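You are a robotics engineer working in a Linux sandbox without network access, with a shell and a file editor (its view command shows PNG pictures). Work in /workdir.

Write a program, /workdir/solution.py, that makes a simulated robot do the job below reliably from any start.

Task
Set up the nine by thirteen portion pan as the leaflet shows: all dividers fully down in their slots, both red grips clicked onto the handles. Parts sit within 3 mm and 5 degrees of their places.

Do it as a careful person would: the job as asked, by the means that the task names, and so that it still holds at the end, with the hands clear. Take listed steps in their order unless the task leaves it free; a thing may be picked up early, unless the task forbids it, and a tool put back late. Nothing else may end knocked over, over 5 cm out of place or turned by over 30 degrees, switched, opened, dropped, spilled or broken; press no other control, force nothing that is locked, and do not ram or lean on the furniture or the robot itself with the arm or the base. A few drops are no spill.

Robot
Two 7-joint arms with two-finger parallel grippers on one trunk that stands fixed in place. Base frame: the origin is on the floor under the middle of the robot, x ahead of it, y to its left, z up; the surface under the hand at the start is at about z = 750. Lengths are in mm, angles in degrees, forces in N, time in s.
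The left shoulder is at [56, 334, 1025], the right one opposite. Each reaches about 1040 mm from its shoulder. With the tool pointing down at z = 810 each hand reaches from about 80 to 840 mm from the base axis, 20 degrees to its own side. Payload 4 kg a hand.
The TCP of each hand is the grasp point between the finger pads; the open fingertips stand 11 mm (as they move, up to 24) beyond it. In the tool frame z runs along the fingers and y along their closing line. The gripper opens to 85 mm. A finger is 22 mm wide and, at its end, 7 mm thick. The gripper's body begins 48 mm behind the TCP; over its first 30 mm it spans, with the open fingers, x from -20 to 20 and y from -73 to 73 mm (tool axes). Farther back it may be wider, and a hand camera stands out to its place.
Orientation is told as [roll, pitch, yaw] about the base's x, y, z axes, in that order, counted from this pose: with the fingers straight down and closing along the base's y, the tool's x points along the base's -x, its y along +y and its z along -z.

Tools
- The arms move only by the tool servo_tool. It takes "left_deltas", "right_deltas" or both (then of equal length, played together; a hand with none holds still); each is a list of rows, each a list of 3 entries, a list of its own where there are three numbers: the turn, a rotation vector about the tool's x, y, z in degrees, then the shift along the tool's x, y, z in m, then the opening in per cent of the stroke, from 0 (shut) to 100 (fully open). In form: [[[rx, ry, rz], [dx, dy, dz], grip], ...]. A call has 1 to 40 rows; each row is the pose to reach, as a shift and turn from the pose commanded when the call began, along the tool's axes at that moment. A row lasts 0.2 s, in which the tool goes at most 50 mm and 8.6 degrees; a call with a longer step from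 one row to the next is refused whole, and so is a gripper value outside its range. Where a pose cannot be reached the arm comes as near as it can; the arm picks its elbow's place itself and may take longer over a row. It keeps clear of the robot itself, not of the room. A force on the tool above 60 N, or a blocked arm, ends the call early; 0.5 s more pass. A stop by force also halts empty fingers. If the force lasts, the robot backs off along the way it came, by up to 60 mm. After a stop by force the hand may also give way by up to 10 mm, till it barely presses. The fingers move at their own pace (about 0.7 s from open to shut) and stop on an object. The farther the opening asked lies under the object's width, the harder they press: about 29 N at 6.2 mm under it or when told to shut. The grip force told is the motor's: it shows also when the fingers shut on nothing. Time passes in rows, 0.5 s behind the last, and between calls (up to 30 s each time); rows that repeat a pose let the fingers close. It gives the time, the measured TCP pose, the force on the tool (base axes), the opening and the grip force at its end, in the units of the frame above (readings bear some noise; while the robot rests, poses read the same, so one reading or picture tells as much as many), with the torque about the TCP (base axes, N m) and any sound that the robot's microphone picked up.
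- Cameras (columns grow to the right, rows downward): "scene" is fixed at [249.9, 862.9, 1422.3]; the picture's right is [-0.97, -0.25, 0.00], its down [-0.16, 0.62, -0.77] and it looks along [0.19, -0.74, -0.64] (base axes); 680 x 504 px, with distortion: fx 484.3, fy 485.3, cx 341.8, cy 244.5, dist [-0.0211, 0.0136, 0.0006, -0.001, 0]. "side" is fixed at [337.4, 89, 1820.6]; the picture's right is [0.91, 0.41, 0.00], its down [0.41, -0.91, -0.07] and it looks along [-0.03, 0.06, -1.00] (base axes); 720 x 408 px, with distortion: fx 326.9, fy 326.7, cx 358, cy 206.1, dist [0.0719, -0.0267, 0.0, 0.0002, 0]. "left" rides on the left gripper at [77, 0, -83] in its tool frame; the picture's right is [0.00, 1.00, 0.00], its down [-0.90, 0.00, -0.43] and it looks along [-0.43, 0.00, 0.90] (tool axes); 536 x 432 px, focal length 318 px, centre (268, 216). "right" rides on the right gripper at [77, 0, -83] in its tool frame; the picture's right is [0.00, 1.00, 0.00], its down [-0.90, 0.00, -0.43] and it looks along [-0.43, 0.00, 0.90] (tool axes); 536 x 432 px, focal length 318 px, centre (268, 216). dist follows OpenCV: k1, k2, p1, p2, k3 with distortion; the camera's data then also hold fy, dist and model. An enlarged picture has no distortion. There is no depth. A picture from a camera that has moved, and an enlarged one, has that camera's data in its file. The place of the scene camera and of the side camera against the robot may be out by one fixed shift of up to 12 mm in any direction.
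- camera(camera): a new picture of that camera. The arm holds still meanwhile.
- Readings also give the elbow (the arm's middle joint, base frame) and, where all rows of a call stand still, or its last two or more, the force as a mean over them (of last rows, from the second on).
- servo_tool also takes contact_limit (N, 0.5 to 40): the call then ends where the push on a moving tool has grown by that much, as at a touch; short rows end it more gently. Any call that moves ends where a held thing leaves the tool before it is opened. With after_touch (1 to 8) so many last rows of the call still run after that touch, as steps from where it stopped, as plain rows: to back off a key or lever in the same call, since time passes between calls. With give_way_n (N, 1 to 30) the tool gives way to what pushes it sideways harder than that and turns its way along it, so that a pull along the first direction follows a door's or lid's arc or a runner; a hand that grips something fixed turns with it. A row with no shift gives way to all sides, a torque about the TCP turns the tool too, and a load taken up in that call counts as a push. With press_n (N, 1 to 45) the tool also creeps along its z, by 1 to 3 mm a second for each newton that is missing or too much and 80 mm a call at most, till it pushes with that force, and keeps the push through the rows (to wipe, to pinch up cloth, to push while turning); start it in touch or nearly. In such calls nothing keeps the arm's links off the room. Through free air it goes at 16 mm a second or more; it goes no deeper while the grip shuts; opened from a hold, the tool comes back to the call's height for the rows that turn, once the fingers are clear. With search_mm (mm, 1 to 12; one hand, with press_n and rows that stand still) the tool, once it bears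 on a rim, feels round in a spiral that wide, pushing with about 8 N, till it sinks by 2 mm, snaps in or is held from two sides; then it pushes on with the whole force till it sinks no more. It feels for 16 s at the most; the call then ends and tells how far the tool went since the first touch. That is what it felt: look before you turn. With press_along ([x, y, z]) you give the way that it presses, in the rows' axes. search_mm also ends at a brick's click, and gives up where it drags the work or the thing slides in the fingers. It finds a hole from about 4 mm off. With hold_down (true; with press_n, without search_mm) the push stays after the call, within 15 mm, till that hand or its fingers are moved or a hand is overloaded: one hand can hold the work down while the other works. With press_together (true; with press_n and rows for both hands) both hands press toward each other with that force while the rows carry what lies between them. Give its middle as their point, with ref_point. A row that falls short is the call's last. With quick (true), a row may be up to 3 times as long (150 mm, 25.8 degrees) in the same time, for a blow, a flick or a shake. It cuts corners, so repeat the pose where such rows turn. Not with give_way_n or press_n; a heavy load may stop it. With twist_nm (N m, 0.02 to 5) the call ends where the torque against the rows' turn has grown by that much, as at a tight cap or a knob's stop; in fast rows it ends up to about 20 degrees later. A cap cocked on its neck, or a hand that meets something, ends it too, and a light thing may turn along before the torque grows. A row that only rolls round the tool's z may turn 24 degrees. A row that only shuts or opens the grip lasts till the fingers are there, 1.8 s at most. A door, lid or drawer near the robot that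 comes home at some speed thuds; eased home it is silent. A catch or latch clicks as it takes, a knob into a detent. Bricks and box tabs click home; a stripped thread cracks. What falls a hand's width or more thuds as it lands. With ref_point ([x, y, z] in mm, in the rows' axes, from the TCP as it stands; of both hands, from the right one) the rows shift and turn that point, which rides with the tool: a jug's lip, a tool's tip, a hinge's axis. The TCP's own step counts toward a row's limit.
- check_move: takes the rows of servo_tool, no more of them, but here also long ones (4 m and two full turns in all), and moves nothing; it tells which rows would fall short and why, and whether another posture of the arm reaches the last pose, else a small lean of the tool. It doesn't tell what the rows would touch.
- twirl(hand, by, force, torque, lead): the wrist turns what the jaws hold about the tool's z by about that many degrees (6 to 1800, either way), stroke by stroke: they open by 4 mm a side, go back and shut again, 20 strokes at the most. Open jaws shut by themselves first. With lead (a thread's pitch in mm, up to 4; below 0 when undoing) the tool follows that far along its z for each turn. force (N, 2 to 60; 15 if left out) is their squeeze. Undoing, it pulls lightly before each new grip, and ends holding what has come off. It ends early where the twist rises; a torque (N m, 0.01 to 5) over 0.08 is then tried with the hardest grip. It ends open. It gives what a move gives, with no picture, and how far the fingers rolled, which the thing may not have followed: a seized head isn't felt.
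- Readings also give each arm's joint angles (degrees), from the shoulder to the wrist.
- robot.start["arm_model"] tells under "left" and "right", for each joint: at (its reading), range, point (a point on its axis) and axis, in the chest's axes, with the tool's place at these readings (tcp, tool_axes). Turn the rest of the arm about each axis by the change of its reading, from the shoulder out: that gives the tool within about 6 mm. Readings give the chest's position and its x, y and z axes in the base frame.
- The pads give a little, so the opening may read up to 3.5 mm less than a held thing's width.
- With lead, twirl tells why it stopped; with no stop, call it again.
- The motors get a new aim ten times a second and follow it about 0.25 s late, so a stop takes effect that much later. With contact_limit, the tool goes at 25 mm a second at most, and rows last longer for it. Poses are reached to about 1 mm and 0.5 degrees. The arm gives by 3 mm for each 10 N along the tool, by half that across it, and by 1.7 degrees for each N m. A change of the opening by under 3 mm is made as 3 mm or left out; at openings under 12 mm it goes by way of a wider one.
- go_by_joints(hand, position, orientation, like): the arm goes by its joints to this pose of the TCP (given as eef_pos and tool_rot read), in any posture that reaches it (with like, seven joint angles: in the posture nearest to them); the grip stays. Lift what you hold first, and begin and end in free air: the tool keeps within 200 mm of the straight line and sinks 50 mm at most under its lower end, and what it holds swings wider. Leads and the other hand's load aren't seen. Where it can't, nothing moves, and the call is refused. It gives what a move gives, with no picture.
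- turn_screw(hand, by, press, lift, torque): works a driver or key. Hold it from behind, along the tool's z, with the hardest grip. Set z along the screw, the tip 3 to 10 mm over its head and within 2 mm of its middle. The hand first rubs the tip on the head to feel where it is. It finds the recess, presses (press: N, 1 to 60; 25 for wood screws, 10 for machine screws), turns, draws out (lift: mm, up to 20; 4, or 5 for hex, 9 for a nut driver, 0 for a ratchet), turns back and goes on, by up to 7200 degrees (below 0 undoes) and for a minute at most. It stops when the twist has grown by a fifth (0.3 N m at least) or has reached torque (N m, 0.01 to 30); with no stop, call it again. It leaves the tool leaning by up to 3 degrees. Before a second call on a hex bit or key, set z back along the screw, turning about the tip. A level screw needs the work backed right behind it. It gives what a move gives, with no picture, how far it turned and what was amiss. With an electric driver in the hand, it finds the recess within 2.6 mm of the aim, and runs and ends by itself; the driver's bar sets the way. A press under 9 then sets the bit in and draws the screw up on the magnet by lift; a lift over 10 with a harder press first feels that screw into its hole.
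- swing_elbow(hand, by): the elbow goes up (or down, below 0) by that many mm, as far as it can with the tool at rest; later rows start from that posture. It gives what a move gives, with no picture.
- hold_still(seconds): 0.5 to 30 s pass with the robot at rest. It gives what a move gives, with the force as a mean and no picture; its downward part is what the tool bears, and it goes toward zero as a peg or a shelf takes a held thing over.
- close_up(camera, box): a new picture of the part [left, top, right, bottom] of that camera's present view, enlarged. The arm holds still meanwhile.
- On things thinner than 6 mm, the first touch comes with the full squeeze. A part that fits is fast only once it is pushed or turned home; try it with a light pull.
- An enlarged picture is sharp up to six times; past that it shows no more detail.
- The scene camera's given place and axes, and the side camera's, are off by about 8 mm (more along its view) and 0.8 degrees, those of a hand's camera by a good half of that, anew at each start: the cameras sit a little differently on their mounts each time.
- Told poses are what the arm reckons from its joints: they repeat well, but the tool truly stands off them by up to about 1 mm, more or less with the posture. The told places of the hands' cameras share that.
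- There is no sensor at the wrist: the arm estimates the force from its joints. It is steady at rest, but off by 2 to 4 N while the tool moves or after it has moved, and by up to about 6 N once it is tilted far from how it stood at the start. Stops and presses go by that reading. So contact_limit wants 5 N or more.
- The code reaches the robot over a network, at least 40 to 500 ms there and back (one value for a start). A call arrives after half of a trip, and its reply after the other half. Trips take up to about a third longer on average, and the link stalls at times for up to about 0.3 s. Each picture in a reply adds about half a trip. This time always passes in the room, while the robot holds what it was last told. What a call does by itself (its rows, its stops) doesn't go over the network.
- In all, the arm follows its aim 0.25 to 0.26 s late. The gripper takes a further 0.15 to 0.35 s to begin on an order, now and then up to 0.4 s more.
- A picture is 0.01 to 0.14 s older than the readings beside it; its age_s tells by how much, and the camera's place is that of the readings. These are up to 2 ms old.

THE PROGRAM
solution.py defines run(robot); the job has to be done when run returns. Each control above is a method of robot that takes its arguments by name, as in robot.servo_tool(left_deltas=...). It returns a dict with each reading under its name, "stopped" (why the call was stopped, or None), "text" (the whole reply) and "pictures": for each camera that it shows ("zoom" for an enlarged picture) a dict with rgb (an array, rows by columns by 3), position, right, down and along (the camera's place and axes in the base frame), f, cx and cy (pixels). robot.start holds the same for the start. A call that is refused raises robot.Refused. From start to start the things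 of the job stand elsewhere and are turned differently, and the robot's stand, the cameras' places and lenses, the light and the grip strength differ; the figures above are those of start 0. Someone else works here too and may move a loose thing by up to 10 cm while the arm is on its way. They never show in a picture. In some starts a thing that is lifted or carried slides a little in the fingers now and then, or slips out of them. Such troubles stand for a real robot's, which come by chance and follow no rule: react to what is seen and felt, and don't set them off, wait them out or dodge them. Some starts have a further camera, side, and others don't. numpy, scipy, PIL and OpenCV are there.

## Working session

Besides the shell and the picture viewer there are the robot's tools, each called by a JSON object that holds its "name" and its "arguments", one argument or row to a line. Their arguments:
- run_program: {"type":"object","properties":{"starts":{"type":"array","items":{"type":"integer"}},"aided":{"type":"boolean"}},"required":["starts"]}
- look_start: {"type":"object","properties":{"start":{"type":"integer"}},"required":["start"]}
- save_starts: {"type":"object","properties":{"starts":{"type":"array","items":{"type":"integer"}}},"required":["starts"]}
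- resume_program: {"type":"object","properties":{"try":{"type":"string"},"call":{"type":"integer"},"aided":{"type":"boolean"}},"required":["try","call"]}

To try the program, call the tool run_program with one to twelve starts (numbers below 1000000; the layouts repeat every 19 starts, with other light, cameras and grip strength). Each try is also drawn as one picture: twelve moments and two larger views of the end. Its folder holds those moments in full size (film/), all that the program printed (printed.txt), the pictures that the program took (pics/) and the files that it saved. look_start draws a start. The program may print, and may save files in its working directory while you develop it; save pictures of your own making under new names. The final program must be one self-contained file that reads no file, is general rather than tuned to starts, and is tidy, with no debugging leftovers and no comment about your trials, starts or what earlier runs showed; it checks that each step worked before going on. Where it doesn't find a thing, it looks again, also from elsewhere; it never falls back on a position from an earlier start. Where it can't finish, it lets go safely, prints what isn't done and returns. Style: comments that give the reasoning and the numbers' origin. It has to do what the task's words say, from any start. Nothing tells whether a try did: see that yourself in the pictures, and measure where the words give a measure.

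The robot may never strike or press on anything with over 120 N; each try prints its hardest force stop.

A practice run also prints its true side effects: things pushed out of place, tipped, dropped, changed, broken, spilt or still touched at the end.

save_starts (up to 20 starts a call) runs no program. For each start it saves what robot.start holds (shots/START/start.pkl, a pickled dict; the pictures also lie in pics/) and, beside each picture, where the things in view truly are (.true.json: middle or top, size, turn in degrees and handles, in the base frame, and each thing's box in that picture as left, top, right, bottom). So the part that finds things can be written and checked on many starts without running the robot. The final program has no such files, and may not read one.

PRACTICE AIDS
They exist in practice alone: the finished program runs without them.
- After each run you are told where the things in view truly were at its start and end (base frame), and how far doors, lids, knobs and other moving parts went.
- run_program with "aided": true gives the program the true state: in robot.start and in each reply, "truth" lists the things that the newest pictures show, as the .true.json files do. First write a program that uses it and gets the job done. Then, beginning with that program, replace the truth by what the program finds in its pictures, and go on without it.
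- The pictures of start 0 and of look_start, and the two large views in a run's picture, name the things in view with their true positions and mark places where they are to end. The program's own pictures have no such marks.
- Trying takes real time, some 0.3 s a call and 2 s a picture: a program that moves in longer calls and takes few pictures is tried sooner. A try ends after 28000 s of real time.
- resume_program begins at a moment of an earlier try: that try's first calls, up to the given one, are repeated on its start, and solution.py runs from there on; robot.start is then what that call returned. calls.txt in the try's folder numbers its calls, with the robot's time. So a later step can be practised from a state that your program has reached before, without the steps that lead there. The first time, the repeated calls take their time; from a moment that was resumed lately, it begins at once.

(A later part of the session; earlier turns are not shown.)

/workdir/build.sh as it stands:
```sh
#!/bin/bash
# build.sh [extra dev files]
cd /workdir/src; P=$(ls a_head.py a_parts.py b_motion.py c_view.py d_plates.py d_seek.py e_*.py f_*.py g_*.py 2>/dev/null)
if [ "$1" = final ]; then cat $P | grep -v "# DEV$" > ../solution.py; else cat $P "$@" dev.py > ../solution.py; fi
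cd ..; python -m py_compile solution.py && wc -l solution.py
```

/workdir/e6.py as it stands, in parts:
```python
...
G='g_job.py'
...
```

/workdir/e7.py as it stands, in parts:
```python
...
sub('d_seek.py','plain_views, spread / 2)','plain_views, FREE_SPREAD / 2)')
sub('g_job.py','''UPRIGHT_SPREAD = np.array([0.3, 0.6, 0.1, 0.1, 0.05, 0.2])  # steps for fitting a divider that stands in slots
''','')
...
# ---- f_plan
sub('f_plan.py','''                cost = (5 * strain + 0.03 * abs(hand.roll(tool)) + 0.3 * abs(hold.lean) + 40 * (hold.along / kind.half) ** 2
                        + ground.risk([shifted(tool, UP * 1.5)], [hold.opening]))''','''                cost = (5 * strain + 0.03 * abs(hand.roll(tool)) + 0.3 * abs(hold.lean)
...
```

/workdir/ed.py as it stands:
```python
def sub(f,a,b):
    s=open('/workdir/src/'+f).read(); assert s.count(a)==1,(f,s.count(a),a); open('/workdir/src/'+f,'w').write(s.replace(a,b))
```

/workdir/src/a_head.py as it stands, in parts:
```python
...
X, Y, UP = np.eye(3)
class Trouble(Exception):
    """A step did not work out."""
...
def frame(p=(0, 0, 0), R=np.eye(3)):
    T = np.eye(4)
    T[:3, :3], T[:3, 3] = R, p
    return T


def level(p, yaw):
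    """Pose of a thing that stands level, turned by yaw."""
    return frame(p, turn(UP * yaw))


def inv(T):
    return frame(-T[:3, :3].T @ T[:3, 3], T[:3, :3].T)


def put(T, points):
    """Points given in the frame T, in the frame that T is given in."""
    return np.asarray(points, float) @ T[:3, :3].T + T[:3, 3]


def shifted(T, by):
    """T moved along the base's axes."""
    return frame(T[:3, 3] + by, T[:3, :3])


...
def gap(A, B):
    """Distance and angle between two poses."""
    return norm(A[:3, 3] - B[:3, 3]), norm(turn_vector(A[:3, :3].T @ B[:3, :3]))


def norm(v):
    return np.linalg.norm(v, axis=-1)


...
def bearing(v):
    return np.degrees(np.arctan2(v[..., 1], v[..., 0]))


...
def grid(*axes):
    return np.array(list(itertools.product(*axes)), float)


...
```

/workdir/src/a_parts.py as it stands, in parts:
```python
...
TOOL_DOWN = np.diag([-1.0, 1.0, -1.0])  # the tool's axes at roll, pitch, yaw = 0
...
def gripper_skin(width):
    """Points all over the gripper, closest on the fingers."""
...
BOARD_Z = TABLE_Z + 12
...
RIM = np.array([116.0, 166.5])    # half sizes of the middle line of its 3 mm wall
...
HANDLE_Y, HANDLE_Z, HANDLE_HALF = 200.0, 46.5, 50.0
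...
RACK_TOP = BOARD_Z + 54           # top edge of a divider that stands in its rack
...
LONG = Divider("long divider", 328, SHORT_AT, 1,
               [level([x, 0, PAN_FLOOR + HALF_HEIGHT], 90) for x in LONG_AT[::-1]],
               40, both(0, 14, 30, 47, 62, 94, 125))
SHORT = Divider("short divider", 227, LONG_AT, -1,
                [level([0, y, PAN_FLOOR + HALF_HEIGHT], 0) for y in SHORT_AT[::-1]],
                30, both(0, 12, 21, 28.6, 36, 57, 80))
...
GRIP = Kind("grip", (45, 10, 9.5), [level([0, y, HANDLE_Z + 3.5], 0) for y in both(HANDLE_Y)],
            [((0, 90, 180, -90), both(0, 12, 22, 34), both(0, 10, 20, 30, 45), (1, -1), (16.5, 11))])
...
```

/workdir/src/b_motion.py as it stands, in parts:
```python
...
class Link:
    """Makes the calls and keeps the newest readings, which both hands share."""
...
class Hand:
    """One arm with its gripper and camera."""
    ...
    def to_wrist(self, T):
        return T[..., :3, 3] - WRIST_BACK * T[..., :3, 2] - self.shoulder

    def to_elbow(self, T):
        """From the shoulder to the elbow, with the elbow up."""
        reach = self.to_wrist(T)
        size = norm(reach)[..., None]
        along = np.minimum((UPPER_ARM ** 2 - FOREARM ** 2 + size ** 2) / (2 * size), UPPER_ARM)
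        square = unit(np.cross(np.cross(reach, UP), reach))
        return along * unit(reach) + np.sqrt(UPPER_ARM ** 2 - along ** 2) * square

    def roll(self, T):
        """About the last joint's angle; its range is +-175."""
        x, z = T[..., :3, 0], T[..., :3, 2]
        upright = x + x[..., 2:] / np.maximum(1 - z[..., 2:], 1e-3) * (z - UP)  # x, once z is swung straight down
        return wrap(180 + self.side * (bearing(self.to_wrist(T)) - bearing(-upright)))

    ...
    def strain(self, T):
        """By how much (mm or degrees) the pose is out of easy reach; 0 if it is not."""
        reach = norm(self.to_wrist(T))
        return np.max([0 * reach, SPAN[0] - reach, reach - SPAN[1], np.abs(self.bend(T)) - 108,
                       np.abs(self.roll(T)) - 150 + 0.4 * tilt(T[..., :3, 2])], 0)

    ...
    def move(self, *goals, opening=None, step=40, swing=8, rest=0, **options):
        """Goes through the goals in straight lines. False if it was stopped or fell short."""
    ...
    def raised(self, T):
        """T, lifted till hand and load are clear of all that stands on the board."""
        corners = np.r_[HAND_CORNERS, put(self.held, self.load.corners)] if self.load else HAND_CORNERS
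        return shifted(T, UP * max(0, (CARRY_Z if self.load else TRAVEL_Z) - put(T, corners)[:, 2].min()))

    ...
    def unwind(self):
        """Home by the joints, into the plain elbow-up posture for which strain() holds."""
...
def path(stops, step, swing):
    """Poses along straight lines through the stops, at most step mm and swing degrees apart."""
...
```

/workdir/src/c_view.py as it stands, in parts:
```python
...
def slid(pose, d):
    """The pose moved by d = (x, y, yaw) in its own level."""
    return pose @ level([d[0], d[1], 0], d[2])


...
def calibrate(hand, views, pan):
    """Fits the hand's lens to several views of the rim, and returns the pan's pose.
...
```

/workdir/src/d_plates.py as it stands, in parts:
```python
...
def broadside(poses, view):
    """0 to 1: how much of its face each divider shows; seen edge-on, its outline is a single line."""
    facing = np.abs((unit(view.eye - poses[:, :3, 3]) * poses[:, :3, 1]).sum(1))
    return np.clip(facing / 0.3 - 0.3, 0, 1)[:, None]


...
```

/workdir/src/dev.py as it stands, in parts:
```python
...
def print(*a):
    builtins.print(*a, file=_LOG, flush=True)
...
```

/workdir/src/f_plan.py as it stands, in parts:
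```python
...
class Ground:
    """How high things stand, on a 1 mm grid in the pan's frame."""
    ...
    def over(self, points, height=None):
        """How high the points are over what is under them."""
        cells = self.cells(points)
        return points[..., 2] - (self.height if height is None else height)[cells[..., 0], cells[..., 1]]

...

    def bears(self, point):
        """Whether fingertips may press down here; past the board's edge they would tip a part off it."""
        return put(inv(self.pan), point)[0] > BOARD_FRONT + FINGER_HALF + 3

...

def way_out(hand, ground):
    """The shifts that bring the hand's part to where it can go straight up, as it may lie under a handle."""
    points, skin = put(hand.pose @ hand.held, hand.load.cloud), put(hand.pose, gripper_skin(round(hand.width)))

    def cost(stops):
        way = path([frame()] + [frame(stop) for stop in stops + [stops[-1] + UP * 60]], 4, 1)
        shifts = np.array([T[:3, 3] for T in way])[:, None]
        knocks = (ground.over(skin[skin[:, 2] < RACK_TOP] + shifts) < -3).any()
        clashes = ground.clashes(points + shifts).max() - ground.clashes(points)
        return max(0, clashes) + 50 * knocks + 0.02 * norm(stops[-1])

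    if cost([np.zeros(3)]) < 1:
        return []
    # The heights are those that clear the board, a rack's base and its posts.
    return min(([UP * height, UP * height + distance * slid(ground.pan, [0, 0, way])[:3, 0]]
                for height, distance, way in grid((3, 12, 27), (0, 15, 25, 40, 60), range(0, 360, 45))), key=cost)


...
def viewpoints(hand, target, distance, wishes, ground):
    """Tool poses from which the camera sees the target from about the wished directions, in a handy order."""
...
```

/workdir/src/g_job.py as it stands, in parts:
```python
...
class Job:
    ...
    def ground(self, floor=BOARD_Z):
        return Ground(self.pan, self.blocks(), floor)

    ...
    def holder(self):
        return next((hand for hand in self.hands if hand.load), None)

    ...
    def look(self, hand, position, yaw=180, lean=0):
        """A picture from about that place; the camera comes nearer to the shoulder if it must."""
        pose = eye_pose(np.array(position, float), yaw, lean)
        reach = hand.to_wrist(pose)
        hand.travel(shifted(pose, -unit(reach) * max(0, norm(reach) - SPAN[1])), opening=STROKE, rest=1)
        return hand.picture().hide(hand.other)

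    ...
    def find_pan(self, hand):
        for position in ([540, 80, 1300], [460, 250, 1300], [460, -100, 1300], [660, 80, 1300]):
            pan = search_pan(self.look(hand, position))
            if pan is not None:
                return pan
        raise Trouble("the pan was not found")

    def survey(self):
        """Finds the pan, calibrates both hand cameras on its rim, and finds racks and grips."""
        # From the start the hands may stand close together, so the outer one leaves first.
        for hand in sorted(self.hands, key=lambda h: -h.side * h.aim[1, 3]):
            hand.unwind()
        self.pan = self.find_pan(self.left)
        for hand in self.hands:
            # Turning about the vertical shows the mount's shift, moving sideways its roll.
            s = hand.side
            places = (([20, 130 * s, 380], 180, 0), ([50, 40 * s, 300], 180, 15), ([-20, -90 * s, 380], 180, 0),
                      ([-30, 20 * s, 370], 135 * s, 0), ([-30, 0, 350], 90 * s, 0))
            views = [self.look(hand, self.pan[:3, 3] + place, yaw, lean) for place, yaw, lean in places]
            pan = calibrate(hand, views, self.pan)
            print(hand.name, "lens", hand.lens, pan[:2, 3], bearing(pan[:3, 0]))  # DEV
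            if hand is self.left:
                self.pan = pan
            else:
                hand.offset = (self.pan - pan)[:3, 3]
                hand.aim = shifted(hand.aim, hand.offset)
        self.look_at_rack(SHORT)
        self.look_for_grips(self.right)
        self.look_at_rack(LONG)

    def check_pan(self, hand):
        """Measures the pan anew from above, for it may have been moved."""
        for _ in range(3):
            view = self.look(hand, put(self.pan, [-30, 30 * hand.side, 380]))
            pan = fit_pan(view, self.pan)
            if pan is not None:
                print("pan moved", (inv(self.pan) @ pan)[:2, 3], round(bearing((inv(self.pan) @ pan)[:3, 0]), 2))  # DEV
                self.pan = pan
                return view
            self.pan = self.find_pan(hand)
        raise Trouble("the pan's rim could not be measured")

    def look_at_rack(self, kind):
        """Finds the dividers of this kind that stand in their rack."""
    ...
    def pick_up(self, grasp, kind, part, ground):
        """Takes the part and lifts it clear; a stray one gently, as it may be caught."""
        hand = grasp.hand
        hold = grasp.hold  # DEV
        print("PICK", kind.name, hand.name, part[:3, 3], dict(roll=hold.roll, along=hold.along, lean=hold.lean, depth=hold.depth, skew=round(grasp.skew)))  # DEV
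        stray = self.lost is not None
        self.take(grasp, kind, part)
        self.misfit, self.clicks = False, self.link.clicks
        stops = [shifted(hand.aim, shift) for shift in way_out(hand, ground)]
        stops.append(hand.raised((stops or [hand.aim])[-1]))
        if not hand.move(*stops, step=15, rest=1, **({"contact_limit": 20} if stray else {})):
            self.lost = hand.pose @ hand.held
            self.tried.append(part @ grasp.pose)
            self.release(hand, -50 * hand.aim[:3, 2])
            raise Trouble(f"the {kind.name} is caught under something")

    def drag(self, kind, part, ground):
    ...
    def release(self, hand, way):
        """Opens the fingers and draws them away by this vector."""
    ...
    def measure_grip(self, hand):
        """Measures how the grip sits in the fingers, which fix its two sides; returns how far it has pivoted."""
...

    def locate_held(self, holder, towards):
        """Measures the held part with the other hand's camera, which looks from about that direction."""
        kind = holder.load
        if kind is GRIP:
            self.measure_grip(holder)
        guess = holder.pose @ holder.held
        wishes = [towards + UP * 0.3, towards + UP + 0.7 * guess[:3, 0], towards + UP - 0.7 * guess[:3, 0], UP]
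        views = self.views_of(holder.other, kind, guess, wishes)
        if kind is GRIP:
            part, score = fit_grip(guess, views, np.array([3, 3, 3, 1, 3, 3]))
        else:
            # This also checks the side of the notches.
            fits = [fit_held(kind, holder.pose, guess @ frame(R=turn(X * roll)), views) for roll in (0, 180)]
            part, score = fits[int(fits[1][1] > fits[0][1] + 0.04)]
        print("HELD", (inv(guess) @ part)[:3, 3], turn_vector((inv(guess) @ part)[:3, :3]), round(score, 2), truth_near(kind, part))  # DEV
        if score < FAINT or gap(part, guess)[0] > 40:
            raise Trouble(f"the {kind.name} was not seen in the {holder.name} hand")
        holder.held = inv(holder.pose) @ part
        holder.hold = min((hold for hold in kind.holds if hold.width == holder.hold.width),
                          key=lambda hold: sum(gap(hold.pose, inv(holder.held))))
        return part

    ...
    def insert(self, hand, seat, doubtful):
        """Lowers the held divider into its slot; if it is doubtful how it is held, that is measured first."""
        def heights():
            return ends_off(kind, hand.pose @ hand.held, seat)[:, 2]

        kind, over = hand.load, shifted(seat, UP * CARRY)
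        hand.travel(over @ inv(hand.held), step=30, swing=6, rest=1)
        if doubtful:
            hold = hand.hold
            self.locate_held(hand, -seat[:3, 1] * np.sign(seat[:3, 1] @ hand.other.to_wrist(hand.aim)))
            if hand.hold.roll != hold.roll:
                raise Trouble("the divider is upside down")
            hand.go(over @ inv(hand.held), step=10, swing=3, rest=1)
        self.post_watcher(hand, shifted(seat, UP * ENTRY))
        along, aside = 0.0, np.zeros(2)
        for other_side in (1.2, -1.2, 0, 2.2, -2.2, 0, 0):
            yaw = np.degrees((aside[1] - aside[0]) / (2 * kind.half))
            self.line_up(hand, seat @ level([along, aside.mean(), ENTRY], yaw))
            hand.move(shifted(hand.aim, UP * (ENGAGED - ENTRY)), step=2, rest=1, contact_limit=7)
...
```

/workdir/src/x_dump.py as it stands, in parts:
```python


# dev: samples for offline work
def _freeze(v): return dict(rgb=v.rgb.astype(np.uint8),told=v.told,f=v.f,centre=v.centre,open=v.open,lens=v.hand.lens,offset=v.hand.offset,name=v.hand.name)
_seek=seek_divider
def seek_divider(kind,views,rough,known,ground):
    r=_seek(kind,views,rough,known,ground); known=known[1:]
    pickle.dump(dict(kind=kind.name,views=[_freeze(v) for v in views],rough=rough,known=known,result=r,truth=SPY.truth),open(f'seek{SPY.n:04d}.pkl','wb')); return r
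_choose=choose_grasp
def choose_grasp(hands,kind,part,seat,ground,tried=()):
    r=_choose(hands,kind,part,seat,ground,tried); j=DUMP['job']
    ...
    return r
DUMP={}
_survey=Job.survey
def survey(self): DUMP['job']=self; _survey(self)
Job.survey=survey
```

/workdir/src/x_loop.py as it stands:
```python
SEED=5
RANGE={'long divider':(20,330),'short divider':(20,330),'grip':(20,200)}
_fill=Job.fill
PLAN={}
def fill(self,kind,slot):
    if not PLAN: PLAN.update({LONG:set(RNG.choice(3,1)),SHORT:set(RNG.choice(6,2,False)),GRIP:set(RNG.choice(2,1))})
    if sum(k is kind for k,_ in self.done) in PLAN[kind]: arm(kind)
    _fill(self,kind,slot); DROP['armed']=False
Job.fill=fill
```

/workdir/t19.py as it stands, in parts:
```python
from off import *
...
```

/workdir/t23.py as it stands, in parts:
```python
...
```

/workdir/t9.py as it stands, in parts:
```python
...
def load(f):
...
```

View /workdir/v/a.png

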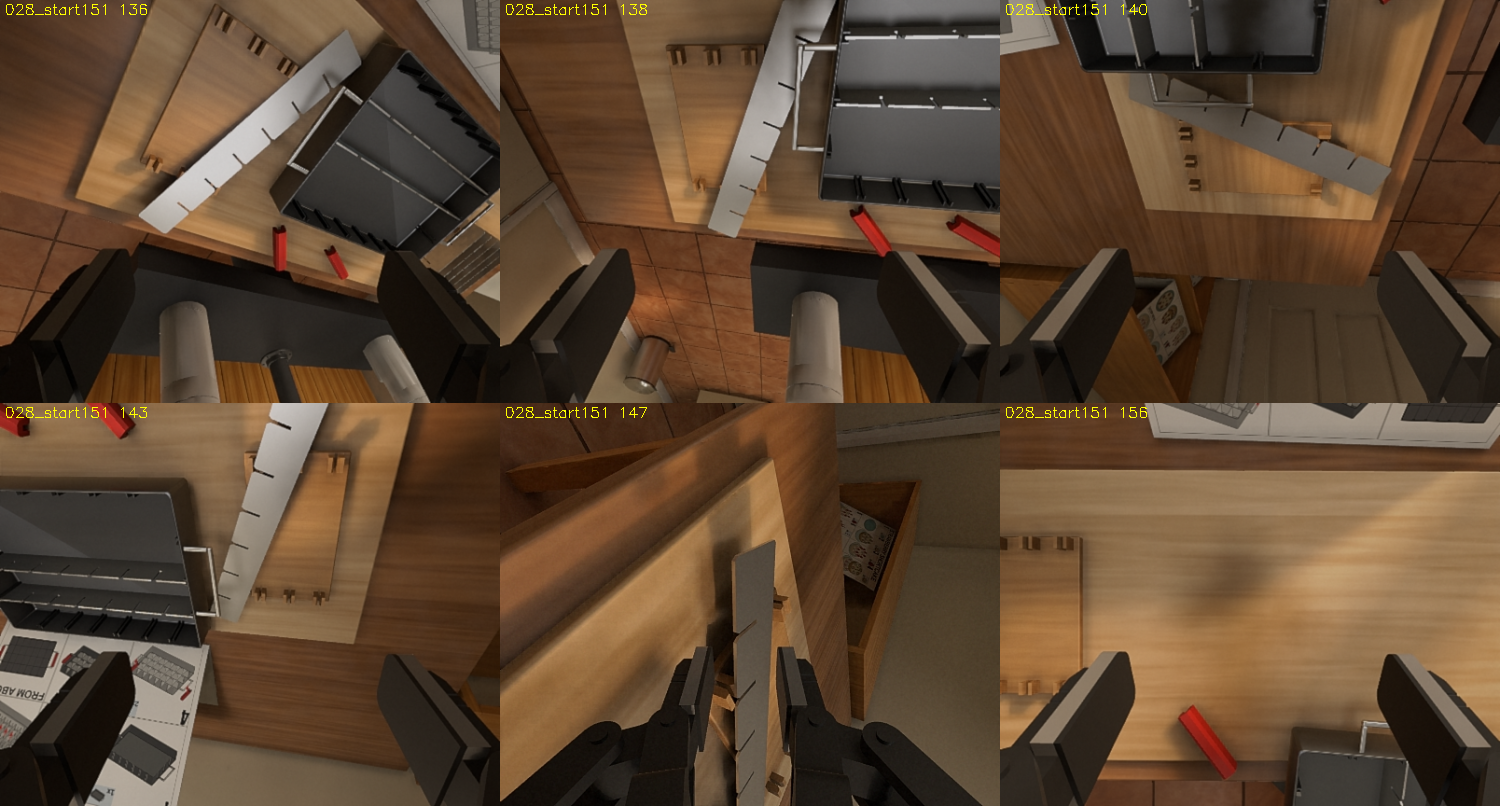

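```bash
cd /workdir && cp -r src old/src_028 && cat > e8.py <<'EOF'
from ed import sub
sub('g_job.py','''    def survey(self):
        """Finds the pan, calibrates both hand cameras on its rim, and finds racks and grips."""
        # From the start the hands may stand close together, so the outer one leaves first.
        for hand in sorted(self.hands, key=lambda h: -h.side * h.aim[1, 3]):
            hand.unwind()
        self.pan = self.find_pan(self.left)
        for hand in self.hands:
            # Turning about the vertical shows the mount's shift, moving sideways its roll.
            s = hand.side
            places = (([20, 130 * s, 380], 180, 0), ([50, 40 * s, 300], 180, 15), ([-20, -90 * s, 380], 180, 0),
                      ([-30, 20 * s, 370], 135 * s, 0), ([-30, 0, 350], 90 * s, 0))
            views = [self.look(hand, self.pan[:3, 3] + place, yaw, lean) for place, yaw, lean in places]
            pan = calibrate(hand, views, self.pan)
            print(hand.name, "lens", hand.lens, pan[:2, 3], bearing(pan[:3, 0]))  # DEV
            if hand is self.left:
                self.pan = pan
            else:
                hand.offset = (self.pan - pan)[:3, 3]
                hand.aim = shifted(hand.aim, hand.offset)
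        self.look_at_rack(SHORT)
''','''    def calibrate_cameras(self, higher):
        """Finds the pan and calibrates both hand cameras on its rim; higher raises all the viewpoints."""
        self.left.lens, self.right.lens = np.zeros((2, 7))
        pans = [self.find_pan(self.left)]
        for hand in self.hands:
            # Turning about the vertical shows the mount's shift, moving sideways its roll.
            s, middle = hand.side, pans[-1][:3, 3] + UP * higher
            places = (([20, 130 * s, 380], 180, 0), ([50, 40 * s, 300], 180, 15), ([-20, -90 * s, 380], 180, 0),
                      ([-30, 20 * s, 370], 135 * s, 0), ([-30, 0, 350], 90 * s, 0))
            views = [self.look(hand, middle + place, yaw, lean) for place, yaw, lean in places]
            pans.append(calibrate(hand, views, pans[-1]))
            print(hand.name, "lens", hand.lens, pans[-1][:2, 3], bearing(pans[-1][:3, 0]))  # DEV
        # The two arms' readings differ by up to 4 mm.
        if gap(pans[1], pans[2])[0] > 8:
            raise Trouble("the two cameras do not agree on the pan")
        self.pan, self.right.offset = pans[1], (pans[1] - pans[2])[:3, 3]
        self.right.aim = shifted(self.right.aim, self.right.offset)

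    def survey(self):
        """Calibrates the cameras, and finds pan, racks and grips."""
        # From the start the hands may stand close together, so the outer one leaves first.
        for hand in sorted(self.hands, key=lambda h: -h.side * h.aim[1, 3]):
            hand.unwind()
        for higher in (0, 50, 25, 75):
            try:
                self.calibrate_cameras(higher)
                break
            except Trouble as trouble:
                print(f"{trouble}; trying again")
        else:
            raise Trouble("the cameras could not be calibrated on the pan")
        self.look_at_rack(SHORT)
''')
sub('g_job.py','''        for _ in range(3):
            view = self.look(hand, put(self.pan, [-30, 30 * hand.side, 380]))
''','''        for x, y, z in ((-30, 30, 380), (-30, 30, 380), (10, -20, 420)):
            view = self.look(hand, put(self.pan, [x, y * hand.side, z]))
''')
sub('g_job.py','''        stops = [shifted(hand.aim, shift) for shift in way_out(hand, ground)]
        stops.append(hand.raised((stops or [hand.aim])[-1]))
        if not hand.move(*stops, step=15, rest=1, **({"contact_limit": 20} if stray else {})):
            self.lost = hand.pose @ hand.held
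            self.tried.append(part @ grasp.pose)
            self.release(hand, -50 * hand.aim[:3, 2])
            raise Trouble(f"the {kind.name} is caught under something")
''','''        stops = [shifted(hand.aim, shift) for shift in way_out(hand, part, ground)] if stray else []
        low = (stops or [hand.aim])[-1]
        print("WAY OUT", [(T - hand.aim)[:3, 3] for T in stops])  # DEV
        free = hand.move(*stops, hand.raised(low), step=15, rest=1, **({"contact_limit": 20} if stray else {}))
        # A divider that is hooked under a handle would draw the pan along, and the pan is too light to be felt.
        if not free or (stops and kind is not GRIP and not self.hangs_free(hand, ground)):
            hand.move(shifted(hand.aim, UP * min(0, low[2, 3] - hand.aim[2, 3])), step=5, contact_limit=8)
            self.lost = hand.pose @ hand.held
            self.tried.append(part @ grasp.pose)
            self.release(hand, -50 * hand.aim[:3, 2])
            raise Trouble(f"the {kind.name} is caught under something")

    def hangs_free(self, hand, ground):
        """Whether the lifted divider is seen to be clear; one that is hooked pivots, or pries the fingers open."""
        if hand.width > hand.hold.width + 2.5:
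            return False
        try:
            part = self.locate_held(hand)
        except Dropped:
            raise
        except Trouble:
            return False
        return ground.over(put(part, hand.load.cloud), ground.wide).min() > -3
''')
sub('g_job.py','''    def locate_held(self, holder, towards):
        """Measures the held part with the other hand's camera, which looks from about that direction."""
        kind = holder.load
        if kind is GRIP:
            self.measure_grip(holder)
        guess = holder.pose @ holder.held
''','''    def locate_held(self, holder, towards=None):
        """Measures the held part with the other hand's camera: from about that direction, or else broadside."""
        kind = holder.load
        if kind is GRIP:
            self.measure_grip(holder)
        guess = holder.pose @ holder.held
        if towards is None:
            towards = guess[:3, 1] * np.sign(guess[:3, 1] @ (UP * 500 - holder.other.to_wrist(holder.aim)))
''')
sub('g_job.py','''            self.locate_held(hand, -seat[:3, 1] * np.sign(seat[:3, 1] @ hand.other.to_wrist(hand.aim)))
''','''            self.locate_held(hand)
''')
sub('f_plan.py','''    def bears(self, point):''','''    def roofed(self, points):
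        """Whether some of a part's points lie under a handle, or within 15 mm of that."""
        x, y, z = np.abs(put(inv(self.pan), points)).T
        return ((x < HANDLE_HALF + 18) & (y > RIM[1]) & (y < HANDLE_Y + 18) & (z < HANDLE_Z - 6)).any()

    def bears(self, point):''')
sub('f_plan.py','''def way_out(hand, ground):
    """The shifts that bring the hand's part to where it can go straight up, as it may lie under a handle."""
    points, skin = put(hand.pose @ hand.held, hand.load.cloud), put(hand.pose, gripper_skin(round(hand.width)))

    def cost(stops):
        way = path([frame()] + [frame(stop) for stop in stops + [stops[-1] + UP * 60]], 4, 1)
        shifts = np.array([T[:3, 3] for T in way])[:, None]
        knocks = (ground.over(skin[skin[:, 2] < RACK_TOP] + shifts) < -3).any()
        clashes = ground.clashes(points + shifts).max() - ground.clashes(points)
        return max(0, clashes) + 50 * knocks + 0.02 * norm(stops[-1])

    if cost([np.zeros(3)]) < 1:
        return []
    # The heights are those that clear the board, a rack's base and its posts.
    return min(([UP * height, UP * height + distance * slid(ground.pan, [0, 0, way])[:3, 0]]
                for height, distance, way in grid((3, 12, 27), (0, 15, 25, 40, 60), range(0, 360, 45))), key=cost)
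''','''def way_out(hand, part, ground):
    """The shifts that bring the part just taken from under a handle to where it can go straight up."""
    # It may stay as it lay, or right itself in the fingers.
    points = np.concatenate([put(pose, hand.load.cloud[::3]) for pose in (part, hand.pose @ hand.held)])
    skin, heading = put(hand.pose, gripper_skin(round(hand.width))), level([0, 0, 0], bearing(part[:3, 0]))

    def cost(option):
        lift, slide = option
        way = path([frame(stop) for stop in (0 * lift, lift, lift + slide, lift + slide + UP * 60)], 5, 1)
        shifts = np.array([T[:3, 3] for T in way])[:, None]
        knocks = (ground.over(skin[skin[:, 2] < RACK_TOP] + shifts) < -3).any()
        clashes = ground.clashes(points + shifts).max() - ground.clashes(points)
        # Sideways, whatever an end brushes against turns it in the fingers.
        return (max(0, clashes) + 50 * knocks + 15 * ground.roofed(points + slide) + 0.02 * norm(lift + slide)
                + 0.04 * abs(slide @ heading[:3, 1]) + hand.strain(shifted(hand.aim, slide)))

    if not ground.roofed(points):
        return []
    slides = [slid(heading, [0, 0, way])[:3, 0] * distance
              for way, distance in grid(range(0, 360, 45), (15, 30, 45, 60, 90, 120, 160))]
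    slides = [0 * UP] + [slide for slide in slides if ground.bears(part[:3, 3] + slide)]
    # The heights are those that clear the board, a rack's base and its posts.
    lift, slide = min(itertools.product(np.outer((3, 12, 27), UP), slides), key=cost)
    return [lift, lift + slide]
''')
EOF
python e8.py && ./build.sh x_dump.py x_force.py x_loop.py && cat t17.py | head -40; ls runs/*/plan*.pkl | wc -l
```

```text
2404 solution.py
from off import *
import re
def lenses(d):
    hands=two(); pans={}
    for l in open(f'runs/{d}/log.txt'):
        m=re.match(r'(left|right) lens \[(.*)\] \[(.*)\] (.*)',l)
        if m:
            hands[m[1]].lens=np.array(m[2].split(),float); pans[m[1]]=level([*map(float,m[3].split()),BOARD_Z],float(m[4]))
            if m[1]=='right': hands['right'].offset=(pans['left']-pans['right'])[:3,3]; return hands
if __name__=='__main__':
  P0=[p.copy() for p in GRIP_PIECES]; res={}
  for d in sorted(glob.glob('runs/014_*')):
    d=d[5:]; P=pics(d); n=0; hands=lenses(d)
    for l in open(f'runs/{d}/log.txt'):
        m=re.match(r'\s+#(\d+) (\S+) (\S+)',l)
        if m: n=int(m[1])
        if l.startswith('in hand'):
            v=newview(P[n],hands); w=v.hand.width
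            t=min((t for t in v.truth if 'grip' in t['name']),key=lambda t:norm(t['centre']-v.tool[:3,3]))
            if t['tilt']>5 or tilt(v.tool[:3,2])>6: continue
            guess=frame(t['centre'],v.tool[:3,:3]@TOOL_DOWN)
            for name,sc in (('rigid',[1,1,1]),('y',[1,w/20,1]),('yz',[1,w/20,20/w]),('y2',[1,(w/20)**1.5,1])):
                GRIP_PIECES[:]=[p*sc for p in P0]
                seen,share=fit_grip(guess,[v],np.array([4,.2,.5,.1,.3,.1]))
                res.setdefault((name,w<19.5),[]).append(np.r_[six(guess,seen)[:3],tilt(-seen[:3,2])-t['tilt'],share])
  for k,r in res.items(): print(k,len(r),np.mean(r,0),np.std(r,0))
411
```

```bash
cd /workdir && cat off.py | head -50; cat t37.py
```

```text
import glob,pickle,sys,time,os
from rp import *
for f in ['a_head','a_parts','b_motion','c_view','d_plates','d_seek','e_grips','f_plan']:
    if os.path.exists(f'src/{f}.py'): exec(compile(open(f'src/{f}.py').read(),f,'exec'))
np.set_printoptions(legacy="1.25",precision=2,suppress=True,linewidth=200)
class FakeHand:
    def __init__(s,name): s.name=name; s.lens=np.zeros(7); s.offset=np.zeros(3); s.side=1 if name=='left' else -1
def oldview(f,hands):
    d=pickle.load(open(f,'rb')); h=hands[d['hand']]; h.pose=frame(d['p']+h.offset,d['R']); h.width=d['w']; v=View(d['pic'],h); v.truth=d['truth']; v.tool=h.pose; return v
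def newview(rec,hands):
    name,pic,o=rec
    for n,h in hands.items():
        h.pose=frame(o[n+'_eef_pos']+h.offset,Rotation.from_euler('xyz',o[n+'_tool_rot'],degrees=True).as_matrix()@TOOL_DOWN); h.width=o[n+'_grip_width']
    v=View(pic,hands[name]); v.truth=o.get('truth'); v.tool=hands[name].pose; return v
def two(): return {n:FakeHand(n) for n in ('left','right')}
def xyy(T): return None if T is None else np.r_[T[:2,3],bearing(T[:3,0])]
def canvas(v,k=2,gam=.7):
    im=(255*(v.rgb[...,::-1]/255)**gam).astype(np.uint8); im[v.open==0]=im[v.open==0]//2+np.array([0,40,0],np.uint8); return cv2.resize(im,None,fx=k,fy=k,interpolation=cv2.INTER_CUBIC)
def dots(im,px,k=2,col=(0,0,255),r=1):
    for p in px:
        if abs(p).max()<5000: cv2.circle(im,tuple(np.round(((p+.5)*k-.5)*16).astype(int)),int(r*16),col,-1,cv2.LINE_AA,4)
def six(A,B): D=inv(A)@B; return np.r_[D[:3,3],turn_vector(D[:3,:3])]
def thaw(z):
    h=FakeHand(z['name']); h.lens=z['lens']; h.offset=z['offset']; h.pose=z['told']@frame([0,0,-900]); h.width=85
    v=View(dict(rgb=z['rgb'],position=z['told'][:3,3],right=z['told'][:3,0],down=z['told'][:3,1],along=z['told'][:3,2],f=z['f'],cx=z['centre'][0]+.5,cy=z['centre'][1]+.5),h); v.open=z['open']; return v
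from t23 import *
d=pickle.load(open('runs/024_start131/plan0405.pkl','rb')); pan=d['pan']
isgrip=lambda b: abs(norm(b[0]-b[4])-90)<1 and abs(norm(b[0]-b[2])-20)<1
blocks=[b for b in d['blocks'] if not isgrip(b)]; print(len(blocks),len(d['blocks']))
rng=np.random.default_rng(0)
def sim(kind,part,blocks,seat):
    drags=[]; out=[]
    for k in range(7):
        G=Ground(pan,blocks,BOARD_Z); g=choose_grasp([L,Rr],kind,part,seat,G,[])
        if g: return out+['GRASP',g.hold.along,g.hold.lean]
        try: r=choose_drag([L,Rr],kind,part,G,drags)
        except Trouble as e: return out+[str(e)]
        sh=r[3]; drags.append(sh)
        for _ in range(30):
            new=shifted(part,sh*rng.uniform(.9,1.05)+np.r_[rng.normal(0,1.5,2),0]); new=frame(new[:3,3],turn(UP*rng.normal(0,1.2))@new[:3,:3])
            if not G.clashes(put(new,kind.cloud)): break
        part=new; out.append(put(inv(pan),part[:3,3])[:2].round().astype(int).tolist())
    return out+['FAIL']
for x,y,yaw in [(-45,-205,-3),(48,-206,0),(-100,-210,0),(-60,-193,0),(-20,-200,2),(-130,-208,0),(-204,-205,0)]:
    t=time.time(); print((x,y,yaw),sim(SHORT,pan@level([x,y,1.5],yaw)@frame(R=turn(X*90)),blocks,d['seat']),round(time.time()-t),flush=True)
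```

```bash
cd /workdir && head -20 t23.py; cat > t50.py <<'EOF'
from t17 import *
class Rb: pass
def mk():
    rb=Rb(); rb.start={}
    link=Link(rb); link.reply={}
    for n,s in (('left',1),('right',-1)):
        link.reply.update({n+'_eef_pos':np.array([420,600*s,1060.]),n+'_tool_rot':[0,0,180],n+'_grip_width':85,n+'_elbow':[200,500*s,1370]})
    L,R=Hand(link,'left'),Hand(link,'right'); L.other,R.other=R,L
    for h in (L,R): link.reply[h.name+'_elbow']=h.shoulder+h.to_elbow(h.pose)
    return L,R
def place(h,T,w):
    h.link.reply[h.name+'_eef_pos']=T[:3,3]; h.link.reply[h.name+'_tool_rot']=Rotation.from_matrix(T[:3,:3]@TOOL_DOWN).as_euler('xyz',degrees=True); h.link.reply[h.name+'_grip_width']=w; h.aim=T
KIND={k.name:k for k in (LONG,SHORT,GRIP)}
if __name__=='__main__':
  for f in sorted(glob.glob('runs/*/plan*.pkl')):
    d=pickle.load(open(f,'rb')); kind=KIND[d['kind']]; part=d['part']
    if d['giver']: continue
    class G0: pan=d['pan']
    if not Ground.roofed(G0,put(part,kind.cloud)): continue
    L,R=mk(); G=Ground(d['pan'],d['blocks'],min(BOARD_Z,put(part,kind.corners)[:,2].min()+3))
    g=choose_grasp([L,R],kind,part,d['seat'],G,d['tried'])
    if g is None: continue
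    h=g.hand; place(h,part@g.pose,g.hold.width); h.load=kind; h.hold=g.hold; h.held=inv(h.pose)@part if g.hold.pinch else inv(g.hold.pose)
    t=time.time(); w=way_out(h,part,G); Rp=d['pan'][:3,:3]
    print(f[5:],kind.name[:5],put(inv(d['pan']),part[:3,3]).round(),(part[:3,0]@Rp).round(1),'along',g.hold.along,'skew',round(g.skew),'pinch' if g.hold.pinch else '',(w[1]@Rp).round(),'still' if G.roofed(put(part,kind.cloud)+w[1]*[1,1,0]) else '',round(time.time()-t,1),flush=True)
EOF
python t50.py
```

```text
from t19 import *
KIND={'long divider':LONG,'short divider':SHORT,'grip':GRIP}
def plan(f,show=False):
    d=pickle.load(open(f,'rb')); kind=KIND[d['kind']]; part=d['part']; pan=d['pan']
    if d['giver']: return
    t=time.process_time()
    G=Ground(pan,d['blocks'],min(BOARD_Z,put(part,kind.corners)[:,2].min()+3))
    g=choose_grasp([L,Rr],kind,part,d['seat'],G,[]); h=g and g.hold
    out=g and (g.hand.name[0],'roll',h.roll,'along',h.along,'lean',h.lean,'depth',h.depth,'skew',round(g.skew),'risk',grasp_risk(g,part@g.pose,G))
    if not g:
        try: hand,tool,w,sh=choose_drag([L,Rr],kind,part,G,[]); out=('DRAG',hand.name[0],put(inv(part),tool[:3,3]+tool[:3,2]*24).round(),w,sh.round())
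        except Trouble as e: out=e
    if show or not g or h.shallow: print(f[5:-4].replace('_start','/'),kind.name[0],put(inv(pan),part[:3,3]).round().astype(int),'yaw',round(wrap(bearing(part[:3,0]),180)),'pitch',round(np.degrees(np.arcsin(part[2,0]))),'up',round(tilt(-part[:3,2])),*(out if isinstance(out,tuple) else [out]),round(time.process_time()-t,1),flush=True)
s,o=replies('017_start114'); L,Rr=hands_at(s,o[2])
if __name__=='__main__':
    for f in sorted(glob.glob(sys.argv[1])): plan(f)
014_start100/plan0067.pkl long  [-39. 222.  26.] [-1.   0.2  0. ] along 30 skew 0  [ 2. 15. 12.]  0.7
015_start108/plan0286.pkl short [-115. -191.    2.] [-1.  0.  0.] along 26 skew 0 pinch [-90.   0.   3.]  0.7
015_start108/plan0404.pkl short [ -60. -205.   24.] [-1.  0. -0.] along 21 skew 0  [ -0. -15.   3.]  0.6
015_start108/plan0421.pkl short [ -58. -205.   22.] [ 1. -0.  0.] along -21 skew 0  [ -1. -15.   3.]  0.6
015_start111/plan0431.pkl long  [-102.  204.   17.] [-0.9 -0.4 -0. ] along 94 skew 30  [-6. 14.  3.] still 0.8
015_start111/plan0448.pkl long  [-101.  203.   18.] [0.9 0.4 0. ] along -94 skew -30  [10. 28.  3.]  0.7
015_start111/plan0473.pkl long  [-113.  220.   10.] [0.9 0.3 0.1] along 0 skew 0 pinch [-14.   6.  12.]  0.7
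015_start111/plan0494.pkl long  [-113.  220.   10.] [-0.9 -0.3 -0.1] along 6 skew 0 pinch [ 6. 14.  3.]  0.8Traceback (most recent call last):
  File "/workdir/t50.py", line 25, in <module>
    print(f[5:],kind.name[:5],put(inv(d['pan']),part[:3,3]).round(),(part[:3,0]@Rp).round(1),'along',g.hold.along,'skew',round(g.skew),'pinch' if g.hold.pinch else '',(w[1]@Rp).round(),'still' if G.roofed(put(part,kind.cloud)+w[1]*[1,1,0]) else '',round(time.time()-t,1),flush=True)
                                                                                                                                                                        ~^^^
IndexError: list index out of range
```

```bash
cd /workdir && sed -i 's/t=time.time(); w=way_out(h,part,G);/t=time.time(); w=way_out(h,part,G) or [UP*0,UP*0];/' t50.py && python t50.py | tail -n +9
```

```text
015_start112/plan0626.pkl grip [ -79. -207.   39.] [-0.7 -0.2 -0.7] along -34 skew 0  [0. 0. 0.] still 0.0
017_start113/plan0267.pkl short [-123. -192.    1.] [-1. -0. -0.] along 18 skew 0 pinch [-60.  -0.   3.]  0.8
017_start116/plan0101.pkl long  [-44. 247.  27.] [-1.   0.2 -0.1] along 125 skew 15  [-9. 12. 12.]  1.0
017_start117/plan0108.pkl long  [-40. 235.  27.] [-1.   0.3  0.1] along 0 skew 0  [27. 14. 12.]  0.8
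018_start113/plan0328.pkl short [-128. -191.    1.] [-1.  0. -0.] along 12 skew 0 pinch [-60.   1.   3.]  0.7
018_start113/plan0357.pkl short [-167. -191.    1.] [ 1. -0.  0.] along -12 skew 0 pinch [-15.   0.   3.]  0.7
018_start113/plan0546.pkl short [ -37. -205.   17.] [-1. -0.  0.] along 36 skew 0  [  0. -15.   3.]  0.7
018_start114/plan0144.pkl long  [-50. 247.  35.] [-0.9  0.4  0.1] along 0 skew 0  [28. 12.  3.]  0.7
018_start118/plan0405.pkl short [-143. -195.    1.] [-1. -0.  0.] along 12 skew 0 pinch [-45.  -0.   3.]  0.7
018_start120/plan0546.pkl short [-142.  191.    1.] [-1. -0.  0.] along 18 skew 0 pinch [-45.  -1.   3.]  0.8
019_start121/plan0150.pkl long  [-54. 238.  29.] [ 1.  -0.3  0. ] along 0 skew 0  [ 4. 14.  3.] still 0.8
019_start121/plan0425.pkl short [ -55. -223.   11.] [ 1.   0.1 -0. ] along 80 skew -15  [-20. -22.  12.]  0.9
019_start121/plan0562.pkl grip [  -1. -199.   48.] [-1.  0.  0.] along 0 skew 0  [30. -0. 12.] still 0.5
019_start121/plan0597.pkl grip [  -1. -199.   48.] [-1. -0.  0.] along 0 skew 0  [45.  0. 12.]  0.5
019_start123/plan0462.pkl grip [ -97. -187.    9.] [-1. -0.  0.] along 34 skew 0  [-15.  -0.   3.]  0.6
019_start125/plan0136.pkl long  [-65. 261.  19.] [-0.9  0.3  0.1] along 30 skew -15  [27. 13.  3.] still 1.0
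024_start132/plan0184.pkl long  [-154.  212.    1.] [1. 0. 0.] along -6 skew 0 pinch [-0. 30. 27.]  0.7
024_start134/plan0131.pkl long  [-59. 249.  25.] [ 1.  -0.2  0. ] along -47 skew -15  [12.  9. 12.]  0.9
024_start134/plan0278.pkl short [ -91. -227.   13.] [ 1. -0. -0.] along 12 skew -45  [ 11. -11.  12.]  0.6
024_start135/plan0100.pkl long  [-47. 234.  15.] [-1.   0.3  0.1] along 125 skew 30  [12. 43. 12.]  0.9
024_start135/plan0163.pkl long  [-56. 233.  16.] [-1.   0.3  0.1] along 125 skew 30  [12. 43. 12.]  0.9
024_start135/plan0327.pkl short [-130. -191.    1.] [1. 0. 0.] along -12 skew 0 pinch [-60.  -0.   3.]  0.7
025_start131/plan0564.pkl short [-127. -193.    2.] [-1.  0. -0.] along 18 skew 0 pinch [-60.   0.   3.]  0.6
027_start131/plan0529.pkl short [-157. -193.    2.] [ 1. -0.  0.] along -12 skew 0 pinch [-30.   1.   3.]  0.6
027_start142/plan0143.pkl long  [-134.  195.    1.] [1. 0. 0.] along -12 skew 3 pinch [-0. 45. 27.]  0.7
027_start142/plan0173.pkl long  [-98. 212.  11.] [0.8 0.6 0.1] along 0 skew 3 pinch [ 3. 15.  3.]  0.8
027_start143/plan0572.pkl grip [-87. 193.  35.] [-0.8  0.  -0.6] along 0 skew -30  [-15.   0.   3.]  0.7
027_start145/plan0430.pkl short [ -51. -208.   16.] [ 1. -0. -0.] along -21 skew 4  [ -0. -15.   3.]  0.7
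028_start146/plan0702.pkl long  [-128.  192.    0.] [-1. -0.  0.] along 12 skew 0 pinch [-0. 60. 27.]  0.7
028_start146/plan0863.pkl short [ -94. -208.   22.] [-1. -0. -0.] along 21 skew 0  [  0. -15.   3.]  0.6
028_start146/plan1071.pkl short [  20. -246.   17.] [-1.  -0.3  0.1] along 6 skew 0 pinch [ -7. -13.   3.]  0.7
028_start149/plan0243.pkl short [ -87. -207.   23.] [ 1. -0.  0.] along -21 skew 0  [ -0. -15.   3.]  0.6
028_start149/plan0430.pkl short [-136. -191.    2.] [-1.   0.1  0. ] along 12 skew 0 pinch [ 36. -48.  27.]  0.7
028_start150/plan0459.pkl short [-156. -192.    1.] [ 1. -0.  0.] along -12 skew 0 pinch [-30.   0.   3.]  0.6
028_start151/plan0143.pkl long  [-59. 247.  16.] [-0.9  0.3  0.1] along 125 skew 30  [16. 42.  3.]  0.9
```

```bash
cd /workdir && cat > e8.py <<'EOF'
from ed import sub
sub('f_plan.py','''    def roofed(self, points):
        """Whether some of a part's points lie under a handle, or within 15 mm of that."""
        x, y, z = np.abs(put(inv(self.pan), points)).T
        return ((x < HANDLE_HALF + 18) & (y > RIM[1]) & (y < HANDLE_Y + 18) & (z < HANDLE_Z - 6)).any()
''','''    def roofed(self, points, margin=18):
        """Whether some of a part's points lie well under a handle, or within the margin of that."""
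        x, y, z = np.abs(put(inv(self.pan), points)).T
        return ((x < HANDLE_HALF + margin) & (y > RIM[1]) & (y < HANDLE_Y + margin) & (z < HANDLE_Z - 10)).any()
''')
sub('f_plan.py','''    if not ground.roofed(points):
        return []
''','''    if not ground.roofed(points, 7):
        return []
''')
sub('g_job.py','''        # A divider that is hooked under a handle would draw the pan along, and the pan is too light to be felt.
        if not free or (stops and kind is not GRIP and not self.hangs_free(hand, ground)):
''','''        # A divider that is hooked under a handle would draw the pan along, and the pan is too light to be felt.
        if free and stray and kind is not GRIP and ground.roofed(put(part, kind.cloud)):
            free = self.hangs_free(hand, ground)
        if not free:
''')
EOF
python e8.py && ./build.sh x_dump.py x_force.py x_loop.py && python t50.py | grep -v "\[0. 0. 0.\]" | cut -c1-140
```

```text
2406 solution.py
014_start100/plan0067.pkl long  [-39. 222.  26.] [-1.   0.2  0. ] along 30 skew 0  [ 2. 15. 12.]  0.7
015_start108/plan0286.pkl short [-115. -191.    2.] [-1.  0.  0.] along 26 skew 0 pinch [-90.   0.   3.]  0.7
015_start108/plan0404.pkl short [ -60. -205.   24.] [-1.  0. -0.] along 21 skew 0  [ -0. -15.   3.]  0.6
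015_start108/plan0421.pkl short [ -58. -205.   22.] [ 1. -0.  0.] along -21 skew 0  [ -1. -15.   3.]  0.6
015_start111/plan0448.pkl long  [-101.  203.   18.] [0.9 0.4 0. ] along -94 skew -30  [10. 28.  3.]  0.9
017_start113/plan0267.pkl short [-123. -192.    1.] [-1. -0. -0.] along 18 skew 0 pinch [-60.  -0.   3.]  0.7
017_start117/plan0108.pkl long  [-40. 235.  27.] [-1.   0.3  0.1] along 0 skew 0  [27. 14. 12.]  0.8
018_start113/plan0328.pkl short [-128. -191.    1.] [-1.  0. -0.] along 12 skew 0 pinch [-60.   1.   3.]  0.7
018_start113/plan0357.pkl short [-167. -191.    1.] [ 1. -0.  0.] along -12 skew 0 pinch [-15.   0.   3.]  0.7
018_start113/plan0546.pkl short [ -37. -205.   17.] [-1. -0.  0.] along 36 skew 0  [  0. -15.   3.]  0.6
018_start114/plan0144.pkl long  [-50. 247.  35.] [-0.9  0.4  0.1] along 0 skew 0  [28. 12.  3.]  0.7
018_start118/plan0405.pkl short [-143. -195.    1.] [-1. -0.  0.] along 12 skew 0 pinch [-45.  -0.   3.]  0.7
018_start120/plan0546.pkl short [-142.  191.    1.] [-1. -0.  0.] along 18 skew 0 pinch [-45.  -1.   3.]  0.7
019_start121/plan0425.pkl short [ -55. -223.   11.] [ 1.   0.1 -0. ] along 80 skew -15  [-20. -22.  12.]  0.8
019_start123/plan0462.pkl grip [ -97. -187.    9.] [-1. -0.  0.] along 34 skew 0  [-15.  -0.   3.]  0.7
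019_start125/plan0136.pkl long  [-65. 261.  19.] [-0.9  0.3  0.1] along 30 skew -15  [27. 13.  3.] still 0.9
024_start132/plan0184.pkl long  [-154.  212.    1.] [1. 0. 0.] along -6 skew 0 pinch [-0. 30. 27.]  0.7
024_start135/plan0100.pkl long  [-47. 234.  15.] [-1.   0.3  0.1] along 125 skew 30  [12. 43. 12.]  1.0
024_start135/plan0163.pkl long  [-56. 233.  16.] [-1.   0.3  0.1] along 125 skew 30  [12. 43. 12.]  1.0
024_start135/plan0327.pkl short [-130. -191.    1.] [1. 0. 0.] along -12 skew 0 pinch [-60.  -0.   3.]  0.8
025_start131/plan0564.pkl short [-127. -193.    2.] [-1.  0. -0.] along 18 skew 0 pinch [-60.   0.   3.]  0.6
027_start131/plan0529.pkl short [-157. -193.    2.] [ 1. -0.  0.] along -12 skew 0 pinch [-30.   1.   3.]  0.5
027_start142/plan0143.pkl long  [-134.  195.    1.] [1. 0. 0.] along -12 skew 3 pinch [-0. 45. 27.]  0.6
027_start145/plan0430.pkl short [ -51. -208.   16.] [ 1. -0. -0.] along -21 skew 4  [ -0. -15.   3.]  0.5
028_start146/plan0702.pkl long  [-128.  192.    0.] [-1. -0.  0.] along 12 skew 0 pinch [-0. 60. 27.]  0.7
028_start146/plan0863.pkl short [ -94. -208.   22.] [-1. -0. -0.] along 21 skew 0  [  0. -15.   3.]  0.5
028_start149/plan0243.pkl short [ -87. -207.   23.] [ 1. -0.  0.] along -21 skew 0  [ -0. -15.   3.]  0.5
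028_start149/plan0430.pkl short [-136. -191.    2.] [-1.   0.1  0. ] along 12 skew 0 pinch [ 36. -48.  27.]  0.6
028_start150/plan0459.pkl short [-156. -192.    1.] [ 1. -0.  0.] along -12 skew 0 pinch [-30.   0.   3.]  0.5
028_start151/plan0143.pkl long  [-59. 247.  16.] [-0.9  0.3  0.1] along 125 skew 30  [16. 42.  3.]  0.8
```

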